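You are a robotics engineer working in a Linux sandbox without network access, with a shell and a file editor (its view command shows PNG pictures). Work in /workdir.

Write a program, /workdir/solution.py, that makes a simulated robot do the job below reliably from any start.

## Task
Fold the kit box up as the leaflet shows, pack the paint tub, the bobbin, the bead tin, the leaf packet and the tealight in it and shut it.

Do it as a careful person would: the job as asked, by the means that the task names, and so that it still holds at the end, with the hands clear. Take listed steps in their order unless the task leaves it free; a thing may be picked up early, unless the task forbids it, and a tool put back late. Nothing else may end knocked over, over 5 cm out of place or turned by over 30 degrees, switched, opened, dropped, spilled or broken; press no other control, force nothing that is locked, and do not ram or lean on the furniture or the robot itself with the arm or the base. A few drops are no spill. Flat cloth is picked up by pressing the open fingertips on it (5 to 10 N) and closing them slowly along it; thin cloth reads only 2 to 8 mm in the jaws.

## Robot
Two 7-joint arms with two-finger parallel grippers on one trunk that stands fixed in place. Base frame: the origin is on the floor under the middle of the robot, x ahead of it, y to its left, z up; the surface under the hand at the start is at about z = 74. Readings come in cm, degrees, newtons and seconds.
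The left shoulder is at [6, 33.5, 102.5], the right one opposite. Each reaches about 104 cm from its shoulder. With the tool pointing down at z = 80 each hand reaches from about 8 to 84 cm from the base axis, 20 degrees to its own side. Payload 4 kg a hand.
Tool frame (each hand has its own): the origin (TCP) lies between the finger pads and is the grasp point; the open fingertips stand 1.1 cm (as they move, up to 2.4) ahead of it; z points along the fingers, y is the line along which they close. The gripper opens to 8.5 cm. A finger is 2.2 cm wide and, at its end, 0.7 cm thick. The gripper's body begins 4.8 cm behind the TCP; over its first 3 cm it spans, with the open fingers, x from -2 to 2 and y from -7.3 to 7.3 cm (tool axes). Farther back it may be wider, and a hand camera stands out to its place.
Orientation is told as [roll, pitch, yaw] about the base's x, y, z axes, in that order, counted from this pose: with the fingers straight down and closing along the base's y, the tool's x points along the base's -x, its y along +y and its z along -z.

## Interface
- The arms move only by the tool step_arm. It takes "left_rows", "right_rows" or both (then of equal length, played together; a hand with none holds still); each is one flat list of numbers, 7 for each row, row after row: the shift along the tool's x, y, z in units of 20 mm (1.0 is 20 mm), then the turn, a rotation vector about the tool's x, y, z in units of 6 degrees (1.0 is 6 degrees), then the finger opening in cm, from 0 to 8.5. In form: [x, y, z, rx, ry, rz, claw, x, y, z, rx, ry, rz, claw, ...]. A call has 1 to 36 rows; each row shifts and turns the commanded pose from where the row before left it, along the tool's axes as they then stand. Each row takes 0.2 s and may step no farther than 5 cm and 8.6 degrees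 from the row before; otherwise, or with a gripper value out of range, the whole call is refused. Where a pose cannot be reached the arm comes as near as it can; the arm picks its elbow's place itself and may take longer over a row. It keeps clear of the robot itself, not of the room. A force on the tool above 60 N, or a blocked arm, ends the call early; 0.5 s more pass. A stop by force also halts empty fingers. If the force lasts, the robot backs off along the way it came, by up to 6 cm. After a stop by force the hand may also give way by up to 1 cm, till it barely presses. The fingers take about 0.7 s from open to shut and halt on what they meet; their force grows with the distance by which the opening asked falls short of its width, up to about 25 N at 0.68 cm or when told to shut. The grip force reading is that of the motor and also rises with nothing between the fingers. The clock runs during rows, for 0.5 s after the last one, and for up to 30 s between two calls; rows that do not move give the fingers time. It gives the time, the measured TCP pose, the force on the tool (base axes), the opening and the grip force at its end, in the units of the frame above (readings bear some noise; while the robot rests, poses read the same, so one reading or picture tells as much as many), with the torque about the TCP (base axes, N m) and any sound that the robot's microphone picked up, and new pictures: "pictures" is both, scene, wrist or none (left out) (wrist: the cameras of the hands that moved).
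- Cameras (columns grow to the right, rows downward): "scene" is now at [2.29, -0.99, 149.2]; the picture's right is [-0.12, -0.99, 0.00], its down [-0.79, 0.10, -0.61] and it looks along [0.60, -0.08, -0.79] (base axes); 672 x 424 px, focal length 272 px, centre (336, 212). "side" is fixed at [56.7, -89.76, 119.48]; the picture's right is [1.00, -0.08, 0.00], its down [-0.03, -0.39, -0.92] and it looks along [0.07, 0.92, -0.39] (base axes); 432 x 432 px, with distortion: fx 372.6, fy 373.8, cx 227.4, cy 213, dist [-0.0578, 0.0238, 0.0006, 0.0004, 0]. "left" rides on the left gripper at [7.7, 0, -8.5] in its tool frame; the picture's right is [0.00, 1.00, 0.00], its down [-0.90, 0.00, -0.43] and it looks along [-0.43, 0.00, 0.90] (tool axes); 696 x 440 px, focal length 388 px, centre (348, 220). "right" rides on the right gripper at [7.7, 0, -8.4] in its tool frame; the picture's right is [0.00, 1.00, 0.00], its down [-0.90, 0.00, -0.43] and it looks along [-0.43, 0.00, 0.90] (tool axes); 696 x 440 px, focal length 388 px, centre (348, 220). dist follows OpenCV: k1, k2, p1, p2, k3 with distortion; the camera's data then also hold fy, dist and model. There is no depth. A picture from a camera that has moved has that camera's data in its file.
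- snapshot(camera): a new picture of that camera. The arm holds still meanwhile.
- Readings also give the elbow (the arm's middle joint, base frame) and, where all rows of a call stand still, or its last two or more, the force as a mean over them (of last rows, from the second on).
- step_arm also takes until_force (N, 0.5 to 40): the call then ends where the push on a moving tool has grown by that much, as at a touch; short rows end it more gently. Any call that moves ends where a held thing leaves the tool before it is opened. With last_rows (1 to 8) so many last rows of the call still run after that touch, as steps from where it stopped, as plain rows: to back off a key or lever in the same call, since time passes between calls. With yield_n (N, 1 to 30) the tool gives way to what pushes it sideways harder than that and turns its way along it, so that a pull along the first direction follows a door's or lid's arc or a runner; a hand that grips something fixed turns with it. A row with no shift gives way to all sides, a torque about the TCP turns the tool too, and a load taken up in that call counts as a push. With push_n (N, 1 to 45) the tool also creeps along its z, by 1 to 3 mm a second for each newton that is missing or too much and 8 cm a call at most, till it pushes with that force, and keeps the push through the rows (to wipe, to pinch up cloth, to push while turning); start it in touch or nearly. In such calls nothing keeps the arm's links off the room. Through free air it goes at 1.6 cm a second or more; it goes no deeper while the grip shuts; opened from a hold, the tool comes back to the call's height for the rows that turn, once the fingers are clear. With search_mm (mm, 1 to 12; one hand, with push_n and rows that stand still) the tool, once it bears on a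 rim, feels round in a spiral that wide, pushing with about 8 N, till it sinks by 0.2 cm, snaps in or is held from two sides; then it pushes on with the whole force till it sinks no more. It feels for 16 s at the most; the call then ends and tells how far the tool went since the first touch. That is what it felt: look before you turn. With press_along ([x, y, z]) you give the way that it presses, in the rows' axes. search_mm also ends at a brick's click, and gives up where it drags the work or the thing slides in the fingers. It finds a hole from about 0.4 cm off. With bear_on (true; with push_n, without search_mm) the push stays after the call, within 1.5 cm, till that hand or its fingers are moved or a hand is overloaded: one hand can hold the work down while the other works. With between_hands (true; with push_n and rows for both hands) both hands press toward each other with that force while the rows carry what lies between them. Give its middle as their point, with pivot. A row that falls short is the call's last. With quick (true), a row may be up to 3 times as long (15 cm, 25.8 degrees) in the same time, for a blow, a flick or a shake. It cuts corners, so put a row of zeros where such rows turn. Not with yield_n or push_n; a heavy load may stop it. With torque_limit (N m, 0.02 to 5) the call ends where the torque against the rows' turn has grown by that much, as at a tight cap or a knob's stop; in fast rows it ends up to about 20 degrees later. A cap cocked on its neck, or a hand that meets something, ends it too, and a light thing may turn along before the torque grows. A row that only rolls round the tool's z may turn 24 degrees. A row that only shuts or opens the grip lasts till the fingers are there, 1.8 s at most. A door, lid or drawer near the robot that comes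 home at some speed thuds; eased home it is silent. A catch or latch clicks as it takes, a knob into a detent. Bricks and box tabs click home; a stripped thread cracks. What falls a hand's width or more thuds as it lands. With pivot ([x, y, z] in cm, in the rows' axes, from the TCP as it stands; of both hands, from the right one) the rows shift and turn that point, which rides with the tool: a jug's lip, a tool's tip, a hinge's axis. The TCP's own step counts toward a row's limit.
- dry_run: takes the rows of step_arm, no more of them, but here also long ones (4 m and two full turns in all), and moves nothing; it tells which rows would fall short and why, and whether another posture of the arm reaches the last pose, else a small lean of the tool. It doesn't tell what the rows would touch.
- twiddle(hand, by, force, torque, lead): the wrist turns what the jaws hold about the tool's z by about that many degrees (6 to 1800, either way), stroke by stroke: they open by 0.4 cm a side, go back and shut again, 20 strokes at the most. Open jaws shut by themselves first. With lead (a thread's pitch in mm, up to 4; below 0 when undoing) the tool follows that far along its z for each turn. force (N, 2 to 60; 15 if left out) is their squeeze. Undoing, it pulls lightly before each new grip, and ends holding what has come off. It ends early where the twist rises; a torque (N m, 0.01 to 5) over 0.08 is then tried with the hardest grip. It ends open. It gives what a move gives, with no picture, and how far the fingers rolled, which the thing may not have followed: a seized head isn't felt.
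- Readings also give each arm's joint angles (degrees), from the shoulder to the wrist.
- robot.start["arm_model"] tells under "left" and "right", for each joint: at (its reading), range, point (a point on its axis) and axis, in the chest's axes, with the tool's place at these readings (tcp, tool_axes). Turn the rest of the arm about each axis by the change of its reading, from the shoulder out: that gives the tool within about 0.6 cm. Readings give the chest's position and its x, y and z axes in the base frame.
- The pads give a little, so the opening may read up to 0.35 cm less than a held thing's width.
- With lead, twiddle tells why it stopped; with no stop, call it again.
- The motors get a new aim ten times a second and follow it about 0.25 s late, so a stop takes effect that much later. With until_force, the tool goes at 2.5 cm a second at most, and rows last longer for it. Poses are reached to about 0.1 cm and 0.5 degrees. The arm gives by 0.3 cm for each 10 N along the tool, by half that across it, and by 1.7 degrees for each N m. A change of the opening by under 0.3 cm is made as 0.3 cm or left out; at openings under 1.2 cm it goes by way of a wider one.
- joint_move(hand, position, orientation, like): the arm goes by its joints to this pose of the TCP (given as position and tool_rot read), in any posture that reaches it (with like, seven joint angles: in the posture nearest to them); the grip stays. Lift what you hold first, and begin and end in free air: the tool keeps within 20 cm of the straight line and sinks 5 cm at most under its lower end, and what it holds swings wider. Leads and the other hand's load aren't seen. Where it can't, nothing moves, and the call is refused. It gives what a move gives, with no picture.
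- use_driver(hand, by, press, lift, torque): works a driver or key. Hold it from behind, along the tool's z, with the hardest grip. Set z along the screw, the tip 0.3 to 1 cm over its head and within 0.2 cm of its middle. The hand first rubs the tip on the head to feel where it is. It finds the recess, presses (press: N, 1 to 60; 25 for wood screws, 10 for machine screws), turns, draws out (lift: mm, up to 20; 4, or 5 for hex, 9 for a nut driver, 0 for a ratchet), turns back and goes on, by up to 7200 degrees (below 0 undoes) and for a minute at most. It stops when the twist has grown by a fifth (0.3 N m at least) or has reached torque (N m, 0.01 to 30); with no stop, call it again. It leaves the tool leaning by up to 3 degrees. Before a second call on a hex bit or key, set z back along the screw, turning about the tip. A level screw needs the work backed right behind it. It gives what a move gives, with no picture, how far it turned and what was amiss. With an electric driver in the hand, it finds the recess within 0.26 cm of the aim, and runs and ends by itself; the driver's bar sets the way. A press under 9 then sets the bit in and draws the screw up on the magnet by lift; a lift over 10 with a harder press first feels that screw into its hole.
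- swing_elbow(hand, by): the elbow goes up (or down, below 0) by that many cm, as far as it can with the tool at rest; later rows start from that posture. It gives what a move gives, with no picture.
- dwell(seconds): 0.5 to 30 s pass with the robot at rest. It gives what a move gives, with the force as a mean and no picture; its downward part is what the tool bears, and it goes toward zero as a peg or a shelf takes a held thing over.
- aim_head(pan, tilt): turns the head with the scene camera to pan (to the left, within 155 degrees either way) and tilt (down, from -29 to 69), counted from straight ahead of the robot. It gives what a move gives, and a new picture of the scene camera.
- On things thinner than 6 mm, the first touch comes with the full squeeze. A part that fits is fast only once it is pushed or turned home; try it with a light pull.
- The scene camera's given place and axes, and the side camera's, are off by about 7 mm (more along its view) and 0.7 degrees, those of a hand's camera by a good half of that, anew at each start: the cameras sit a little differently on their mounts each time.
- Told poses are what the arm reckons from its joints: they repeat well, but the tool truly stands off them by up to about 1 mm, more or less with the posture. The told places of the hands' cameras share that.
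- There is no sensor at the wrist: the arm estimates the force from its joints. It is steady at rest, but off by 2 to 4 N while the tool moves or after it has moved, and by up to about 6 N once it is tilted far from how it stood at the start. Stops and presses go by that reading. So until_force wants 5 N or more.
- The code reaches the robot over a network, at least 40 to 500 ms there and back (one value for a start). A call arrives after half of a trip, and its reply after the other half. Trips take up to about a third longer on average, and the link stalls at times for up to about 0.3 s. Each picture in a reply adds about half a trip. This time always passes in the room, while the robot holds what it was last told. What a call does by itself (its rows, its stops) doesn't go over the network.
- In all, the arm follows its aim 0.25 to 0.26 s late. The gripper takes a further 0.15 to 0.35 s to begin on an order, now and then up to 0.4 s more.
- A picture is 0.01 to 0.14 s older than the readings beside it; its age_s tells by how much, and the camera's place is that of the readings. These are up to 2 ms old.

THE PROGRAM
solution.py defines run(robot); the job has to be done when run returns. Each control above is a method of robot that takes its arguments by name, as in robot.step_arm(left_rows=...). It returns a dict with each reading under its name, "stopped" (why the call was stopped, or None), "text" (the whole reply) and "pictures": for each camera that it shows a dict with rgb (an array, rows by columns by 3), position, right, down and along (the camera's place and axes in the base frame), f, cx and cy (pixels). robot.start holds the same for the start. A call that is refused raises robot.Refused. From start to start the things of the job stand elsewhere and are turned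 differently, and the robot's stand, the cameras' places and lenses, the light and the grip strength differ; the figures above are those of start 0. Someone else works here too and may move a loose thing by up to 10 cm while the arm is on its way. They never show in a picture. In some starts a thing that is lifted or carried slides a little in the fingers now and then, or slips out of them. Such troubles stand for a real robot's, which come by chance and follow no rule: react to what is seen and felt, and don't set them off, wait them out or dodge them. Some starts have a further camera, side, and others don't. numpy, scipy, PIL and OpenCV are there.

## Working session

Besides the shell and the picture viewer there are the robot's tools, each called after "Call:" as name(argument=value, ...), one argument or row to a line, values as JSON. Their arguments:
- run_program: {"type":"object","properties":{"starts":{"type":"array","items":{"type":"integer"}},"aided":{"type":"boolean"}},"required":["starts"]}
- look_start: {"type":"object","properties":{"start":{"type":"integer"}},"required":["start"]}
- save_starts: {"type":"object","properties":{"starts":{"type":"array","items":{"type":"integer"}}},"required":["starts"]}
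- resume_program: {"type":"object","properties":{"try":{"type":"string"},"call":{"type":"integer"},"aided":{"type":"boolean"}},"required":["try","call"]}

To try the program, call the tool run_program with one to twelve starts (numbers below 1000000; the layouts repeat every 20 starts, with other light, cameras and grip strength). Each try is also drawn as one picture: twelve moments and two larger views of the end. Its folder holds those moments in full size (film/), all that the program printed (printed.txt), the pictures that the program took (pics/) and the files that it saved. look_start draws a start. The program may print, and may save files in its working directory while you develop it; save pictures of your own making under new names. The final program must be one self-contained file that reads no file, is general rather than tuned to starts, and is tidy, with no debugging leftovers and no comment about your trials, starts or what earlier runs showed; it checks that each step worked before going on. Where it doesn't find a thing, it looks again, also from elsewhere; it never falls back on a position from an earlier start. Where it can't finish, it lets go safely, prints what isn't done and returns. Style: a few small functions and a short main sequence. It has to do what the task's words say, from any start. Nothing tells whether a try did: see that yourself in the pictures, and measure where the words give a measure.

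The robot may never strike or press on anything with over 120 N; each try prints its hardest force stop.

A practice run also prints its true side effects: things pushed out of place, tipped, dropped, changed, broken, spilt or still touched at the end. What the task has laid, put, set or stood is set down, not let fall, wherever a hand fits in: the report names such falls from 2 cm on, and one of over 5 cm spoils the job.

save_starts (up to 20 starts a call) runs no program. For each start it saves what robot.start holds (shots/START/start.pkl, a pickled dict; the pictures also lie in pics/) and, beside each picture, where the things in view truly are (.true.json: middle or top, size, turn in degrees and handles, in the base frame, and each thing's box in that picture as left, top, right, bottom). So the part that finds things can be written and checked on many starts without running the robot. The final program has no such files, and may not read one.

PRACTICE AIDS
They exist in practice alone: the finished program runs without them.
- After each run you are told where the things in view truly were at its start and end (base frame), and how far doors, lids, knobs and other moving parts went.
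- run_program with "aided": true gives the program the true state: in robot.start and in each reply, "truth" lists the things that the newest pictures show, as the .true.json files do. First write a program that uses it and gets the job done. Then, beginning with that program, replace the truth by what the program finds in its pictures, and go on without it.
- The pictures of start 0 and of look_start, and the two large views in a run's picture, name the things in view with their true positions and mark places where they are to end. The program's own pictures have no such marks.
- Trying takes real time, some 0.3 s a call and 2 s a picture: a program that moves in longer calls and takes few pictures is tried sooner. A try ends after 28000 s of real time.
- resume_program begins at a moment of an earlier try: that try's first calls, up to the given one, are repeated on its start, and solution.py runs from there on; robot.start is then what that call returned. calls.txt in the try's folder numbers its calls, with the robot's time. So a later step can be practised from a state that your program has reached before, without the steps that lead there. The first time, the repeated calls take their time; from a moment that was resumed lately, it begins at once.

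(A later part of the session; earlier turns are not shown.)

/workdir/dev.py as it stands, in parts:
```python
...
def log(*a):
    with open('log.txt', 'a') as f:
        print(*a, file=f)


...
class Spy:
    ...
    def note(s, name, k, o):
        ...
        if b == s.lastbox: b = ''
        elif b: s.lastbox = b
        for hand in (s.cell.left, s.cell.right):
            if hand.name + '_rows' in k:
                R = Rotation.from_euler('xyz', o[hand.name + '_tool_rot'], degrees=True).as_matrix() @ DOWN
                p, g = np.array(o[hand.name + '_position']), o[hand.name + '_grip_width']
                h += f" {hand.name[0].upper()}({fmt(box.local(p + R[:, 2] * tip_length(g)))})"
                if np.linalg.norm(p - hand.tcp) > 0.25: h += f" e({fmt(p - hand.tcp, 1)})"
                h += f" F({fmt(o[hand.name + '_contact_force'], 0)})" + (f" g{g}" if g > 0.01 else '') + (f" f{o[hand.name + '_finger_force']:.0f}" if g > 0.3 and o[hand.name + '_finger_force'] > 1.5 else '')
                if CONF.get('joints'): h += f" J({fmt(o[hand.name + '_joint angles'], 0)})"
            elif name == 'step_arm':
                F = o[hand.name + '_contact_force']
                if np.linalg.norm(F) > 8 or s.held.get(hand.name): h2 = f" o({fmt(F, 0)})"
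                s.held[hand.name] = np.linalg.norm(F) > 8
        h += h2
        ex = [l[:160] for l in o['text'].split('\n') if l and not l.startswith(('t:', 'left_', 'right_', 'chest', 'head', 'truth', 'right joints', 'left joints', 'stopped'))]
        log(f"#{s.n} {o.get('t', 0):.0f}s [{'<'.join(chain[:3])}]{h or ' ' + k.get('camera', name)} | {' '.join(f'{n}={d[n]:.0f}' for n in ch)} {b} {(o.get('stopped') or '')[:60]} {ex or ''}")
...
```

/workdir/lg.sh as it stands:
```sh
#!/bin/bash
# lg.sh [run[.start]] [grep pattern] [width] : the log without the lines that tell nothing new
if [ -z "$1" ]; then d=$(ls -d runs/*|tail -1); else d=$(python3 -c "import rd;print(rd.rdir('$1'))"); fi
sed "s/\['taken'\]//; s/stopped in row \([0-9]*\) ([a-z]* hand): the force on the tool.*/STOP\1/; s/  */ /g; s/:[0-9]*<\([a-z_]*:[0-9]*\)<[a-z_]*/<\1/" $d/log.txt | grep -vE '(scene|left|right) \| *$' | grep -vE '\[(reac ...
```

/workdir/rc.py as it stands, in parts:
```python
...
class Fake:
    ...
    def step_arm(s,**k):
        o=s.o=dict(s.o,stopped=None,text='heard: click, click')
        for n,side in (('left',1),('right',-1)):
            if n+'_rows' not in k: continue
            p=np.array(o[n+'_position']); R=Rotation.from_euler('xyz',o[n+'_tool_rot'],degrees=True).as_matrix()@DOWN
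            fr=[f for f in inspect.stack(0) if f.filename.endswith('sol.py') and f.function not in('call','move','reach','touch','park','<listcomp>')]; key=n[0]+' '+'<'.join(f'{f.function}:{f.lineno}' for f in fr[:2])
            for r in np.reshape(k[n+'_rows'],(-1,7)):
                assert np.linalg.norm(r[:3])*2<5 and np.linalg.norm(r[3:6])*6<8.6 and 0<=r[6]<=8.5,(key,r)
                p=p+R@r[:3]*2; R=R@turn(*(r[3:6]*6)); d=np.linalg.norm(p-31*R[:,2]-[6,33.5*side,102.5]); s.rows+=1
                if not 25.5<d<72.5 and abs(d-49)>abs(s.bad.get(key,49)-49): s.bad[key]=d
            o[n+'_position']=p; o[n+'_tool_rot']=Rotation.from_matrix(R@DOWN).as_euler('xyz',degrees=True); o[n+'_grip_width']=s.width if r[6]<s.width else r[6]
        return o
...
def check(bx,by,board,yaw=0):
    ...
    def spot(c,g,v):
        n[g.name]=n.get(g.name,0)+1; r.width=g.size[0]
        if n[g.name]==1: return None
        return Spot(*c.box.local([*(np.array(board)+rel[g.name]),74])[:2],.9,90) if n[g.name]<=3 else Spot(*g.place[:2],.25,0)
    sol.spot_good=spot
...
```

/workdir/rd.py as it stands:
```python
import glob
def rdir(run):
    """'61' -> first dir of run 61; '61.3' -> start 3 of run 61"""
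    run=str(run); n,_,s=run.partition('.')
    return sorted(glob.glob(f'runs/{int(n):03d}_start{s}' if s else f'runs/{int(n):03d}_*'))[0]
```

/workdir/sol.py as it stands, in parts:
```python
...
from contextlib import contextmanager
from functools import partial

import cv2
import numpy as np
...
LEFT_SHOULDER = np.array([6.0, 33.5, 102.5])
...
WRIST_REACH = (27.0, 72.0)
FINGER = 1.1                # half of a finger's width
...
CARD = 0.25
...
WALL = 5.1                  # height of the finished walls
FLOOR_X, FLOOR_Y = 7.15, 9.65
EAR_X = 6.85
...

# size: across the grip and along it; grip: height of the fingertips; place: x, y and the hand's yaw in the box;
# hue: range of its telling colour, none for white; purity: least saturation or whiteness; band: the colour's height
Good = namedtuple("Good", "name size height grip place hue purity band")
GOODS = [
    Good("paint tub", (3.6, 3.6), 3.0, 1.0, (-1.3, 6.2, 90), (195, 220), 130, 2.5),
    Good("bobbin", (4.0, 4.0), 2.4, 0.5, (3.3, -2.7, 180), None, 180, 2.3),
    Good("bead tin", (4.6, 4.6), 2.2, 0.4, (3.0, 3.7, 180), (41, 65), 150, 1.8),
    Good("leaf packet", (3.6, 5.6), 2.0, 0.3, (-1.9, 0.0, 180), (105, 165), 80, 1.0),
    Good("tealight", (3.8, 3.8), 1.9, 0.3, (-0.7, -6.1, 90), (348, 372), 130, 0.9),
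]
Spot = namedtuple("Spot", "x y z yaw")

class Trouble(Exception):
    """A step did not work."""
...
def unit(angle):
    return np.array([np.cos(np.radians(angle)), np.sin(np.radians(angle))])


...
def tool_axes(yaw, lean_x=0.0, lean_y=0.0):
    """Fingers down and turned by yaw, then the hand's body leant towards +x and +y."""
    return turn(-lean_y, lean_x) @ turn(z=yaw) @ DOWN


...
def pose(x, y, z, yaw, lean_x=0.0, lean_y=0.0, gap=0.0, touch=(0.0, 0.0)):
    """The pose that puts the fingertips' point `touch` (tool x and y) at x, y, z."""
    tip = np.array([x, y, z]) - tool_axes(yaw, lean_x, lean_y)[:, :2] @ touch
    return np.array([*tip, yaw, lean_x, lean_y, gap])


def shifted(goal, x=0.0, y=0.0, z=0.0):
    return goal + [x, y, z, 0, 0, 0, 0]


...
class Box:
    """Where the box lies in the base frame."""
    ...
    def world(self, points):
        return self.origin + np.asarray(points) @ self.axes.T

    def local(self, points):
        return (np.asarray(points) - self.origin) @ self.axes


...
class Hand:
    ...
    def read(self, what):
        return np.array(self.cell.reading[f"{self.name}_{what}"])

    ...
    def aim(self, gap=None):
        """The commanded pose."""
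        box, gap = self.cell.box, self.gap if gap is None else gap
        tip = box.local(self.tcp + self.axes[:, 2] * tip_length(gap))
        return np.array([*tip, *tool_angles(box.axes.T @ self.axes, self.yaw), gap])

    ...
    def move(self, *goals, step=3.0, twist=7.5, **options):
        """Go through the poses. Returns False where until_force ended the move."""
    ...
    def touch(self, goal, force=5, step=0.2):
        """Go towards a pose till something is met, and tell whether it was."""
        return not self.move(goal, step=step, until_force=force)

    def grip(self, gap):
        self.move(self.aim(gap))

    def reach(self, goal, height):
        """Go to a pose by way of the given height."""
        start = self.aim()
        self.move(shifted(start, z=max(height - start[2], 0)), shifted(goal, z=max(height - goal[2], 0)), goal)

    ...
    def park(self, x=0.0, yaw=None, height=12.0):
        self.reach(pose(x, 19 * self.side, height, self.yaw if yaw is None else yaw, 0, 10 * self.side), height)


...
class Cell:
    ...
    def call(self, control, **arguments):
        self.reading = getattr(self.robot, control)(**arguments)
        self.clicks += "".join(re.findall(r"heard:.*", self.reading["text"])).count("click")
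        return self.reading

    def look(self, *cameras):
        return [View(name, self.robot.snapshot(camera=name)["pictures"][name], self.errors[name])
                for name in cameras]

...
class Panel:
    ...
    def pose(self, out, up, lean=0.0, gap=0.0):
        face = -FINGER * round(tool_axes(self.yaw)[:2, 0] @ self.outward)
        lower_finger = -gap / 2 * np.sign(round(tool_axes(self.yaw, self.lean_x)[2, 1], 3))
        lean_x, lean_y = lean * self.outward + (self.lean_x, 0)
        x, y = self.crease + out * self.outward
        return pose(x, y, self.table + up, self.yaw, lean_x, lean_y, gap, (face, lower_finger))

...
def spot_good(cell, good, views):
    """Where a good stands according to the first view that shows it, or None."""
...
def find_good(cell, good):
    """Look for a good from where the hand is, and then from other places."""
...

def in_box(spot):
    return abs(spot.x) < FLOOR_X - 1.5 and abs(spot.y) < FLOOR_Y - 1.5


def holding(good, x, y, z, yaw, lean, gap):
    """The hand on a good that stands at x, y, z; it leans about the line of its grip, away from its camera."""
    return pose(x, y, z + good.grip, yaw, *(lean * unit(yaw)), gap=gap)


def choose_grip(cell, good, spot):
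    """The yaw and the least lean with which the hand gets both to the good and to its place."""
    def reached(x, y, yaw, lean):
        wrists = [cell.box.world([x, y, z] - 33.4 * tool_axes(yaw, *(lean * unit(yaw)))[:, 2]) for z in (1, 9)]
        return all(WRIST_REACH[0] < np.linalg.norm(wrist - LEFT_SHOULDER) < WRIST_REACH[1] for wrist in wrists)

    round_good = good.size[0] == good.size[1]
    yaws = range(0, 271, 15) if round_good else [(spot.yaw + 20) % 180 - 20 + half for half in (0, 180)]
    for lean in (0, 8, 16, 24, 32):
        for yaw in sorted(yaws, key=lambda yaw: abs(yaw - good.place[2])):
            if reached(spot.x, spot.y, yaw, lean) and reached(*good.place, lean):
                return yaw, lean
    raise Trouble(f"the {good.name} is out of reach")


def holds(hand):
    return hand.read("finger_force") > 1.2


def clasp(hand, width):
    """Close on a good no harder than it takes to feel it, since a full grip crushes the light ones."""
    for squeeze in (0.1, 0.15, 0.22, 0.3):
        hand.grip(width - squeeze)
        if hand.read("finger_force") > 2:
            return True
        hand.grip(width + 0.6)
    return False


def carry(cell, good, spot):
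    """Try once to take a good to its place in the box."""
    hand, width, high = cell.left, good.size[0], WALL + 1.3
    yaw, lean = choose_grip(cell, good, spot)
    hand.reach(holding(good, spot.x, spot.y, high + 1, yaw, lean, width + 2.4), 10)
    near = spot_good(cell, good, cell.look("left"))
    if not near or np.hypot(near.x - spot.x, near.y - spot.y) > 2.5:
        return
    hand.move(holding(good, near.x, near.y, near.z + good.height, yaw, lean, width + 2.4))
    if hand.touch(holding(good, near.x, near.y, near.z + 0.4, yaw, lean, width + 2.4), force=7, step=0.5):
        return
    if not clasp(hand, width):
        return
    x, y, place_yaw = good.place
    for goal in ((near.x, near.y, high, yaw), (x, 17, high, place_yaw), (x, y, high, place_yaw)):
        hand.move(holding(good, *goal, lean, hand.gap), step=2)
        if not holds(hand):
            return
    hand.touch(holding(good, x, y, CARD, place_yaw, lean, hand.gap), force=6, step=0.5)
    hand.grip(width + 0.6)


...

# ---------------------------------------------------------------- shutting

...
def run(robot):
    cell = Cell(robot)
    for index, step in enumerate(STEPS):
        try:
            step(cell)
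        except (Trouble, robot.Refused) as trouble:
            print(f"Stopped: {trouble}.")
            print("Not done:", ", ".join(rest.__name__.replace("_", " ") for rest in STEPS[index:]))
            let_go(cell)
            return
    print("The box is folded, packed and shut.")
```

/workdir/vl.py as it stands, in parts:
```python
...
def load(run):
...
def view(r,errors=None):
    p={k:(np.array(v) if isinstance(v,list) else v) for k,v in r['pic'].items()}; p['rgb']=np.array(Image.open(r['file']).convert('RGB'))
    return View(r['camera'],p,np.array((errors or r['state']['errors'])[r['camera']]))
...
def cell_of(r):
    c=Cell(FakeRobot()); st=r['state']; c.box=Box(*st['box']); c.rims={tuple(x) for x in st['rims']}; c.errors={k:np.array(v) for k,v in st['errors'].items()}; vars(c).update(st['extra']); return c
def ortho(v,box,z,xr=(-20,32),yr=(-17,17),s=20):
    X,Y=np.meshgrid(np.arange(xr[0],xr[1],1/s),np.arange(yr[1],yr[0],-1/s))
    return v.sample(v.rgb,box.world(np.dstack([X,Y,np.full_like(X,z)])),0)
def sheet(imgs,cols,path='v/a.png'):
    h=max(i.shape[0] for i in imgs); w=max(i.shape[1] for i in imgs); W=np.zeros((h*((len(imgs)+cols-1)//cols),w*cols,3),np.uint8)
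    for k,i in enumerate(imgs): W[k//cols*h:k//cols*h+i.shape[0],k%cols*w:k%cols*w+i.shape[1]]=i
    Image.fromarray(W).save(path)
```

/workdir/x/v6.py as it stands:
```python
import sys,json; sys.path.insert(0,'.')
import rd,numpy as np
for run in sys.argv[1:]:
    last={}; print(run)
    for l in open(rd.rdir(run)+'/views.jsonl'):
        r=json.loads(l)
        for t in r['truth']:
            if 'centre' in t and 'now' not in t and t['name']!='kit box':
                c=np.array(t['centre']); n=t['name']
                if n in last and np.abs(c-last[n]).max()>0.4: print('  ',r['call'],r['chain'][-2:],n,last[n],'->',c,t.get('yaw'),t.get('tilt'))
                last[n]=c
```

View /workdir/v/a.png

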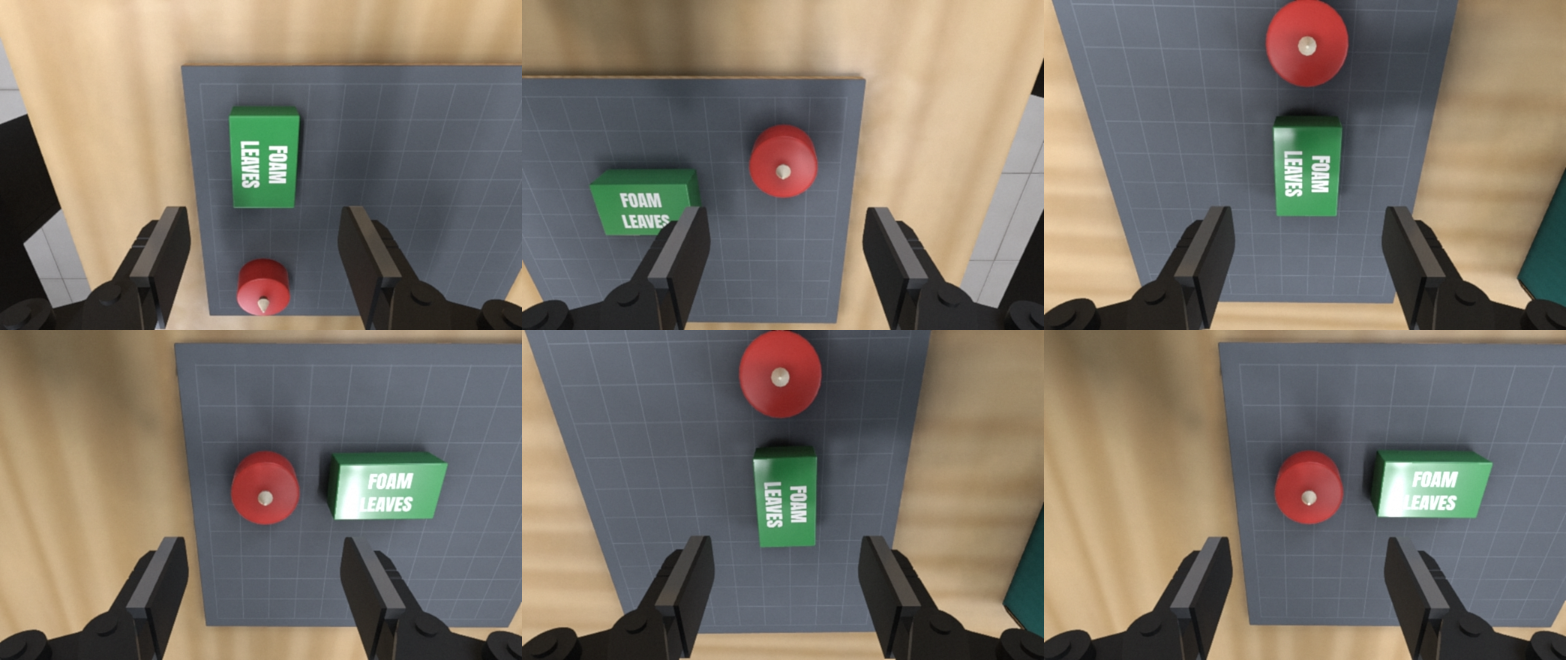

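```bash
cd /workdir && python3 - <<'E'
from vl import *
ims=[]
for run in ('74','73'):
  for r in load(run):
    t=[t for t in r['truth'] if t['name']=='leaf packet']
    if r['camera']=='left' and t and ('carry' in r['chain'][0] or run=='73'):
        v=view(r); t=t[0]; b=Box(t['centre'][0],t['centre'][1],t['yaw'],74)
        im=ortho(v,b,t['centre'][2]-73,(-4,4),(-3,3),40)
        for y in (-1.8,1.8): cv2.line(im,(0,int((3-y)*40)),(20,int((3-y)*40)),(255,0,0),1); cv2.line(im,(300,int((3-y)*40)),(320,int((3-y)*40)),(255,0,0),1)
        cv2.putText(im,f"{run}:{r['call']}",(4,16),0,.55,(255,255,0),1); ims.append(im)
sheet(ims[:10]+ims[-5:],5)
E
```

```text
(no output)
```

View /workdir/v/a.png

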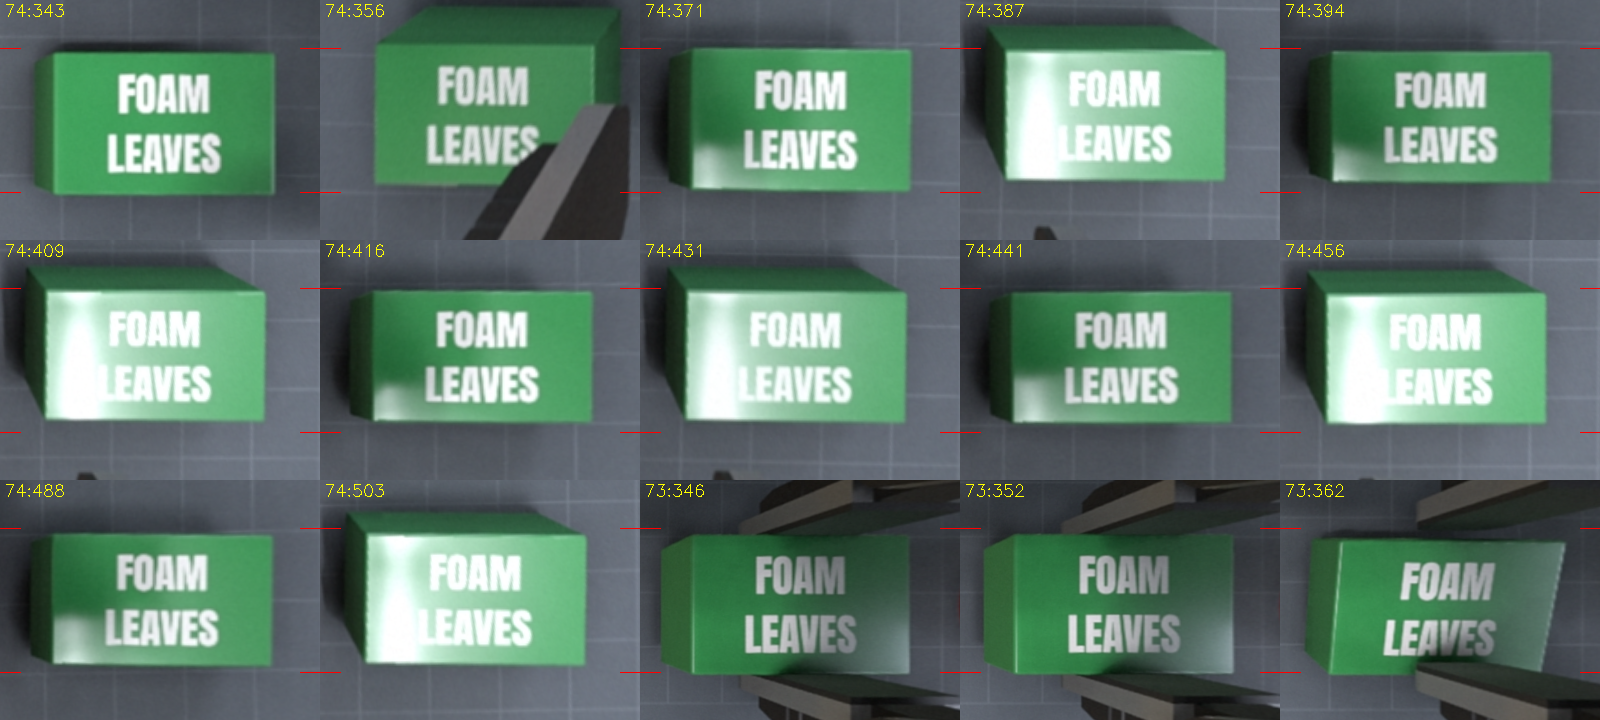

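```bash
cd /workdir
cat > x/g3.py <<'E'
def test(cell):
    h=cell.left
    for good,asks in ((GOODS[3],(3.66,3.63,3.6,3.57,3.54)),(GOODS[4],(3.83,3.8,3.77,3.74,3.71))):
        w=good.size[0]
        if good is GOODS[4]:
            h.move(shifted(h.aim(),z=9)); spot=find_good(cell,good)
            h.reach(holding(good, spot.x, spot.y, 7.4, 90, 0, w + 2.4), 10); near = spot_good(cell, good, cell.look("left"))
            h.move(holding(good, near.x, near.y, near.z+.4, 90, 0, w + 2.4))
        for ask in asks:
            out=[]
            for k in range(6):
                h.grip(w+0.5); h.grip(ask); a=f"{h.read('grip_width'):.2f}/{h.read('finger_force'):.1f}"
                cell.call('dwell',seconds=1.0); out.append(a+f">{h.read('finger_force'):.1f}")
            log('ASK',ask,*out)
        h.grip(w+2.4)
TEST=[test]
E
./mkd.py from=72.11:338 test=x/g3.py
```

```text
resume 072_start11 call 338
```

Call:
resume_program(
  try="072_start11",
  call=338,
)

```text
start 11: the program ran to its end; ended at 1002 s after 188 calls; force stops 0; side effects: none; picture: runs/075_start11/film.png
truly, at the start (base frame, cm): kit box middle [47.5, -18.0, 74.1], turned -90.0 degrees; paint tub middle [56.0, 16.0, 76.4], turned -90.0 degrees; kit box inside top [47.7, -18.0, 74.3], turned -90.0 degrees; bobbin middle [56.0, 6.0, 76.1], turned -90.0 degrees; bead tin middle [48.5, 11.0, 76.0], turned -90.0 degrees; leaf packet middle [41.0, 16.0, 75.9], turned -90.0 degrees; tealight middle [41.0, 5.5, 76.4], turned -90.0 degrees; kit box right side middle [47.5, -30.1, 74.1], turned to 0.0 degrees (shut 90.0, open 0.0); kit box back wall middle [57.2, -18.0, 74.1], turned to -0.0 degrees (shut 90.0, open 0.0); kit box right back ear middle [57.1, -30.1,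 74.1], turned to 0.0 degrees (shut 90.0, open 0.0); kit box front wall middle [37.9, -18.0, 74.1], turned to -0.0 degrees (shut 90.0, open 0.0); kit box right front ear middle [37.8, -30.1, 74.1], turned to -0.0 degrees (shut 90.0, open 0.0); goods work board middle [48.5, 11.0, 74.4], turned -90.0 degrees; kit box wall top middle [35.1, -18.0, 74.1], turned to -0.0 degrees (shut 90.0, open 0.0); kit box left side middle [47.5, -5.9, 74.1], turned to 0.0 degrees (shut 90.0, open 0.0); kit box lid middle [66.3, -18.0, 74.1], turned to 0.0 degrees (shut 90.0, open 0.0)
truly, at the end (base frame, cm): kit box middle [45.9, -18.5, 74.1], turned -90.0 degrees; paint tub middle [44.4, -12.4, 75.8], turned -90.0 degrees; kit box inside top [46.0, -18.5, 74.3], turned -90.0 degrees; bobbin middle [49.2, -21.4, 75.5], turned -90.0 degrees; bead tin middle [49.0, -14.9, 75.4], turned -91.0 degrees; leaf packet middle [41.0, 16.0, 75.9], turned -90.0 degrees; tealight middle [41.2, 5.5, 76.4], turned -90.0 degrees; goods work board middle [48.5, 11.0, 74.4], turned -90.0 degrees; kit box left side middle [45.8, -8.8, 76.6], turned to 88.9 degrees (shut 90.0, open 0.0); kit box right lid wing middle [61.5, -27.7, 82.7], turned to 88.7 degrees (shut 90.0, open 0.0); kit box right back ear middle [52.8, -25.4, 76.6], turned to 88.1 degrees (shut 90.0, open 0.0); kit box right side middle [45.9, -28.2, 76.6], turned to 88.9 degrees (shut 90.0, open 0.0); kit box left back ear middle [52.8, -11.5, 76.6], turned to 87.3 degrees (shut 90.0, open 0.0); kit box lid middle [62.3, -18.4, 81.1], turned to -0.1 degrees (shut 90.0, open 0.0); kit box inner wall middle [39.4, -18.6, 76.7], turned to 94.7 degrees (shut 90.0, open 0.0); kit box wall top middle [39.0, -18.6, 79.1], turned to 84.4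 degrees (shut 90.0, open 0.0)
truly, parts that move: kit box right side turns from 90 (shut) to 0 (open) degrees: 0 at the start, 0 to 88.9 on the way, 88.9 at the end; kit box back wall turns from 90 (shut) to 0 (open) degrees: -0 at the start, -0 to 36.9 on the way, 36.9 at the end; kit box right back ear turns from 90 (shut) to 0 (open) degrees: 0 at the start, 0 to 88.1 on the way, 88.1 at the end; kit box front wall turns from 90 (shut) to 0 (open) degrees: -0 at the start, -0 to -0 on the way, -0 at the end; kit box right front ear turns from 90 (shut) to 0 (open) degrees: -0 at the start, -0 to -0 on the way, -0 at the end; kit box wall top turns from 90 (shut) to 0 (open) degrees: -0 at the start, -0 to 84.4 on the way, 84.4 at the end; kit box left side turns from 90 (shut) to 0 (open) degrees: 0 at the start, 0 to 88.9 on the way, 88.9 at the end; kit box lid turns from 90 (shut) to 0 (open) degrees: 0 at the start, -0.1 to 0 on the way, -0.1 at the end
```

```bash
cd /workdir && ./lg.sh "" 'ASK|left the|heard|TROUB' | sed 's/\[[^]]*\]//' | cut -c1-130
```

```text
ASK 3.66 3.66/0.0>0.1 3.66/0.1>0.0 3.66/0.0>0.0 3.66/0.0>0.0 3.66/0.1>0.0 3.66/0.0>0.1
ASK 3.63 3.66/0.0>0.2 3.66/0.0>0.0 3.66/0.1>0.1 3.66/0.0>0.1 3.66/0.0>0.0 3.66/0.1>0.1
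ASK 3.6 3.66/0.0>0.0 3.66/0.0>0.0 3.66/0.1>0.1 3.66/0.0>0.1 3.66/0.0>0.2 3.66/0.1>0.0
ASK 3.57 3.59/0.6>0.8 3.59/0.1>0.1 3.59/0.1>0.1 3.59/0.1>0.1 3.59/0.0>0.0 3.59/0.1>0.0
ASK 3.54 3.55/1.8>2.5 3.59/1.0>0.3 3.59/0.2>0.3 3.59/0.0>0.1 3.55/2.5>1.9 3.59/1.6>1.0
ASK 3.83 3.89/0.1>0.1 3.89/0.2>0.0 3.89/0.0>0.2 3.89/0.1>0.0 3.89/0.0>0.1 3.89/0.1>0.1
ASK 3.8 3.81/0.1>0.1 3.81/0.1>0.1 3.81/0.1>0.0 3.81/0.1>0.0 3.81/0.1>0.2 3.81/0.1>0.0
ASK 3.77 3.81/0.2>0.0 3.81/0.1>0.1 3.81/0.1>0.0 3.81/0.2>0.0 3.81/0.1>0.1 3.81/0.0>0.1
ASK 3.74 3.81/0.1>0.1 3.81/0.0>0.1 3.81/0.0>0.1 3.81/0.1>0.1 3.81/0.1>0.1 3.81/0.0>0.0
ASK 3.71 3.77/1.2>2.1 3.77/0.2>0.9 3.77/0.0>0.2 3.77/2.2>2.1 3.77/1.0>0.7 3.77/0.3>0.5
runs/075_start11 526 1001.6 s step_arm 12:56:48
```

```bash
cd /workdir && cat > x/v8.py <<'E'
import sys; sys.path.insert(0,'.')
from vl import *
from collections import Counter
C=Counter()
for run in sys.argv[1:]:
    T={}
    for r in load(run):
        T.update({t['name']:t for t in r['truth']})
        if not any(c.startswith(('find_good','carry','sight','pack')) for c in r['chain']): continue
        c=cell_of(r); v=view(r); vis={t['name'] for t in r['truth']}
        for g in GOODS:
            s=spot_good(c,g,[v]); t=c.box.local(T[g.name]['centre']); inb=in_box(Spot(*t[:2],0,0))
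            e=np.hypot(s.x-t[0],s.y-t[1]) if s else None
            k='none' if s is None else 'ok' if e<0.7 else 'rough' if e<1.5 else 'BAD'
            C[g.name,r['camera'],'in' if inb else 'out',k]+=1
            if k=='BAD' and g.name in vis or k=='BAD' and e>3: print(run,r['call'],r['camera'],g.name,np.array(s),t)
for g in GOODS:
    print(g.name,{cam+'-'+w:[C[g.name,cam,w,k] for k in('ok','rough','BAD','none')] for cam in('left','scene') for w in('in','out')})
E
python3 x/v8.py 72.1 72.4 72.7 72.8 72.11 72.13 72.14 72.19 | tail -30
```

```text
72.4 285 scene bobbin [23.16 23.85  0.9  27.33] [13.59 25.26  2.07]
72.4 351 scene paint tub [ 13.51  35.34   0.9  175.46] [-1.24  6.18  1.77]
72.4 351 scene bobbin [ 13.77  25.41   0.9  164.92] [ 3.15 -2.83  1.47]
72.4 351 scene bead tin [  6.12  30.29   0.9  174.83] [2.76 3.67 1.37]
72.4 351 scene leaf packet [-1.15 35.42  0.9  91.51] [-1.95 -0.02  1.27]
72.7 345 scene paint tub [9.58 1.56 0.9  9.18] [-1.2   6.18  1.77]
72.8 314 scene paint tub [ 15.62  34.89   0.9  170.76] [-1.27  6.22  1.8 ]
72.8 314 scene bobbin [15.85 24.82  0.9  70.25] [ 3.17 -2.66  1.5 ]
72.13 315 scene leaf packet [-1.54 36.67  0.9  31.57] [-1.24 34.99  1.89]
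72.13 317 scene leaf packet [-1.55 36.66  0.9  31.95] [-1.24 34.99  1.89]
72.13 348 scene paint tub [13.57 35.6   0.9  15.6 ] [-1.45  6.38  1.79]
72.13 348 scene bobbin [14.14 25.78  0.9  25.37] [ 3.14 -2.77  1.49]
72.13 348 scene bead tin [ 6.33 30.37  0.9  71.56] [2.98 3.63 1.39]
72.13 348 scene leaf packet [-1.13 35.08  0.9  91.69] [-1.98 -0.12  1.29]
72.14 341 left bobbin [-5.63 25.43  0.9   3.81] [ 3.39 -2.78  1.51]
72.19 285 scene bobbin [ 4.83 22.83  0.9   5.32] [10.44 24.74  2.05]
paint tub {'left-in': [66, 0, 0, 50], 'left-out': [8, 0, 0, 8], 'scene-in': [74, 0, 4, 6], 'scene-out': [8, 0, 0, 0]}
bobbin {'left-in': [66, 0, 1, 25], 'left-out': [9, 0, 0, 31], 'scene-in': [62, 0, 3, 3], 'scene-out': [17, 0, 2, 5]}
bead tin {'left-in': [41, 0, 0, 24], 'left-out': [27, 0, 0, 40], 'scene-in': [47, 0, 2, 0], 'scene-out': [36, 0, 0, 7]}
leaf packet {'left-in': [18, 0, 0, 20], 'left-out': [16, 4, 0, 74], 'scene-in': [0, 7, 2, 21], 'scene-out': [38, 0, 2, 22]}
tealight {'left-in': [8, 0, 0, 0], 'left-out': [28, 0, 0, 96], 'scene-in': [8, 0, 0, 0], 'scene-out': [81, 0, 0, 3]}
```

```bash
cd /workdir && python3 - <<'E'
s=open('sol.py').read()
def rep(a,b,n=1):
    global s
    assert s.count(a)==n,(a,s.count(a))
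    s=s.replace(a,b)
a=s.index('# size: across the grip'); b=s.index('Spot = namedtuple')
s=s[:a]+'''# size: across the grip and along it; grip: height of the fingertips; place: x, y and the hand's yaw in the box;
# hue: range of its telling colour, none for white; purity: least saturation or whiteness; band: the colour's height
Good = namedtuple("Good", "name size height grip frail place hue purity band")
GOODS = [
    Good("paint tub", (3.6, 3.6), 3.0, 1.0, False, (-1.3, 6.2, 90), (195, 220), 130, 2.5),
    Good("bobbin", (4.0, 4.0), 2.4, 0.5, False, (3.3, -2.7, 180), None, 180, 2.3),
    Good("bead tin", (4.6, 4.6), 2.2, 0.4, False, (3.0, 3.7, 180), (41, 65), 150, 1.8),
    Good("leaf packet", (3.6, 5.6), 2.0, 0.3, True, (-1.9, 0.0, 180), (105, 165), 80, 1.0),
    Good("tealight", (3.8, 3.8), 1.9, 0.3, True, (-0.7, -6.1, 90), (348, 372), 130, 0.9),
]
'''+s[b:]
a=s.index('def in_box(spot):'); b=s.index('# ---------------------------------------------------------------- shutting')
s=s[:a]+'''def in_box(spot):
    return abs(spot.x) < FLOOR_X - 1.5 and abs(spot.y) < FLOOR_Y - 1.5


def in_place(good, spot):
    return np.hypot(spot.x - good.place[0], spot.y - good.place[1]) < 1.5


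def finger_room(good, spots, yaw):
    """How far the open fingers beside a good would stay from the tray's walls and from the other goods."""
    points = np.array([spots[good][:2] + along * unit(yaw) + side * (good.size[0] / 2 + out) * unit(yaw + 90)
                       for along in (-FINGER, 0, FINGER) for side in (-1, 1) for out in (0.5, 1.2, 1.9)])
    gaps = [abs((abs(points) - (EAR_X, FLOOR_Y)).max(1)).min() - 0.4]
    for other in set(spots) - {good}:
        offsets, way, half = points - spots[other][:2], unit(spots[other].yaw), np.ptp(other.size) / 2
        offsets -= np.outer(np.clip(offsets @ way, -1.4 * half, 1.4 * half), way)
        gaps.append(np.linalg.norm(offsets, axis=1).min() - other.size[0] / 2)
    return min(gaps)


def choose_grip(cell, good, spots, liked_yaw):
    """A yaw that leaves the fingers room, and the least lean with which the hand gets to the good and its place."""
    def reached(x, y, yaw, lean):
        wrists = [cell.box.world([x, y, z] - 33.4 * tool_axes(yaw, *(lean * unit(yaw)))[:, 2]) for z in (1, 9)]
        return all(WRIST_REACH[0] < np.linalg.norm(wrist - LEFT_SHOULDER) < WRIST_REACH[1] for wrist in wrists)

    spot = spots[good]
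    yaws = [(spot.yaw + 20) % 180 - 20 + half for half in (0, 180)] if np.ptp(good.size) else range(0, 271, 15)
    grips = [(yaw, lean) for lean in (0, 8, 16, 24, 32) for yaw in sorted(yaws, key=lambda yaw: abs(yaw - liked_yaw))
             if reached(spot.x, spot.y, yaw, lean) and reached(*good.place, lean)]
    if not grips:
        raise Trouble(f"the {good.name} is out of reach")
    return max(grips, key=lambda grip: min(finger_room(good, spots, grip[0]), 0.6))


def clasp(hand, good):
    """Close on a good till it is felt. A millimetre too far already dents a frail one, so feel the way there."""
    width = good.size[0]
    for squeeze in [0.09] * 5 + list(np.arange(0.1, 0.55, 0.03)) if good.frail else [0.3]:
        hand.grip(width - squeeze)
        if hand.read("finger_force") > 0.8:
            return True
        hand.grip(width + 0.5)
    return False


def carry(cell, good, spots, liked_yaw, least_room):
    """Try once to take a good to its place in the box."""
    def holding(x, y, z, yaw, gap):
        return pose(x, y, z + good.grip, yaw, *(lean * unit(yaw)), gap=gap)

    hand, far, wide, high = cell.left, spots[good], good.size[0] + 2.2, WALL + 1.3
    yaw, lean = choose_grip(cell, good, spots, liked_yaw)
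    hand.reach(holding(far.x, far.y, high + 1.4, yaw, wide), 10)
    near = spot_good(cell, good, cell.look("left"))
    if not near or np.hypot(near.x - far.x, near.y - far.y) > 2 or in_place(good, near):
        return
    if np.ptp(good.size):
        yaw += (near.yaw - yaw + 90) % 180 - 90
    if finger_room(good, {**spots, good: near}, yaw) < least_room:
        return
    hand.move(holding(near.x, near.y, near.z + good.height + 0.4, yaw, wide))
    if hand.touch(holding(near.x, near.y, near.z + 0.4, yaw, wide), force=7, step=0.5) or not clasp(hand, good):
        return
    (x, y, place_yaw), firm = good.place, hand.read("finger_force")
    for goal in ((near.x, near.y, high, yaw), (x, 17, high, place_yaw), (x, y, high, place_yaw)):
        hand.move(holding(*goal, hand.gap), step=2)
        if firm > 10 and hand.read("finger_force") < 0.5 and not good.frail:
            return
    hand.touch(holding(x, y, CARD, place_yaw, hand.gap), force=6, step=0.5)
    hand.grip(good.size[0] + 0.6)


def pack_goods(cell):
    """Pack the goods, and go on till a look at all of them finds each in its place."""
    hand = cell.left
    cell.right.park(8, -180, 16)
    for least_room in (0, -0.3, -1):
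        spots = {good: find_good(cell, good) for good in GOODS}
        if all(in_place(*item) for item in spots.items()):
            return
        for good, extra_turn in product(GOODS, (0, 0, 60, -60)):
            if not in_place(good, spots[good]):
                carry(cell, good, spots, good.place[2] + extra_turn, least_room)
                hand.move(shifted(hand.aim(), z=max(11 - hand.aim()[2], 0)), step=1.5)
                spots[good] = find_good(cell, good)
        hand.reach(pose(1, 0, 15, 0, 0, 10, gap=8), 11)
    for good, spot in spots.items():
        if not in_box(spot):
            raise Trouble(f"the {good.name} could not be packed")


'''+s[b:]
rep('from functools import partial\n','from functools import partial\nfrom itertools import product\n')
rep('''        except (Trouble, robot.Refused) as trouble:
            print(f"Stopped''','''        except Exception as trouble:
            print(f"Stopped''')
open('sol.py','w').write(s)
s=open('dev.py').read()
s=s.replace('''f" f{o[hand.name + '_finger_force']:.0f}" if g > 0.3 and o[hand.name + '_finger_force'] > 1.5''','''f" f{o[hand.name + '_finger_force']:.1f}" if g > 0.3 and o[hand.name + '_finger_force'] > 0.25''')
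open('dev.py','w').write(s)
s=open('rc.py').read()
s=s.replace("if n[g.name]<=3 else","if n[g.name]<=3 else").replace("o[n+'_grip_width']=s.width if r[6]<s.width else r[6]","o[n+'_grip_width']=s.width if r[6]<s.width else r[6]; o[n+'_finger_force']=20*(r[6]<s.width)")
open('rc.py','w').write(s)
E
python3 rc.py | cut -c1-220
```

```text
0 (57.5, -23.0) 2468 {'l fold_ear_pair:559<fold_ears:572': 72.6}
1 (52.5, -13.0) 2451 {}
2 (47.5, -18.0) 2442 {}
3 (52.5, -8.0) 2454 {}
5 (57.5, -13.0) 2471 {}
6 (47.5, -28.0) 2454 {'l angle:463<fold:505': 72.6, 'l fold_lid_edges:750': 72.6}
8 (52.5, -23.0) 2454 {}
9 (52.5, -18.0) 2451 {}
10 (52.5, -28.0) 2463 {'l angle:463<fold:505': 72.6, 'l fold_lid_edges:750': 72.6}
12 (42.5, -8.0) 2438 {}
14 (42.5, -13.0) 2438 {}
19 (47.5, -23.0) 2445 {}
```

```bash
cd /workdir && python3 - <<'E'
s=open('sol.py').read()
s=s.replace('''    (x, y, place_yaw), firm = good.place, hand.read("finger_force")
''','''    x, y, place_yaw = good.place
''').replace('''if firm > 10 and hand.read("finger_force") < 0.5 and not good.frail:''','''if hand.read("finger_force") < 0.5 and not good.frail:''')
open('sol.py','w').write(s)
E
./mkd.py
```

```text
(no output)
```

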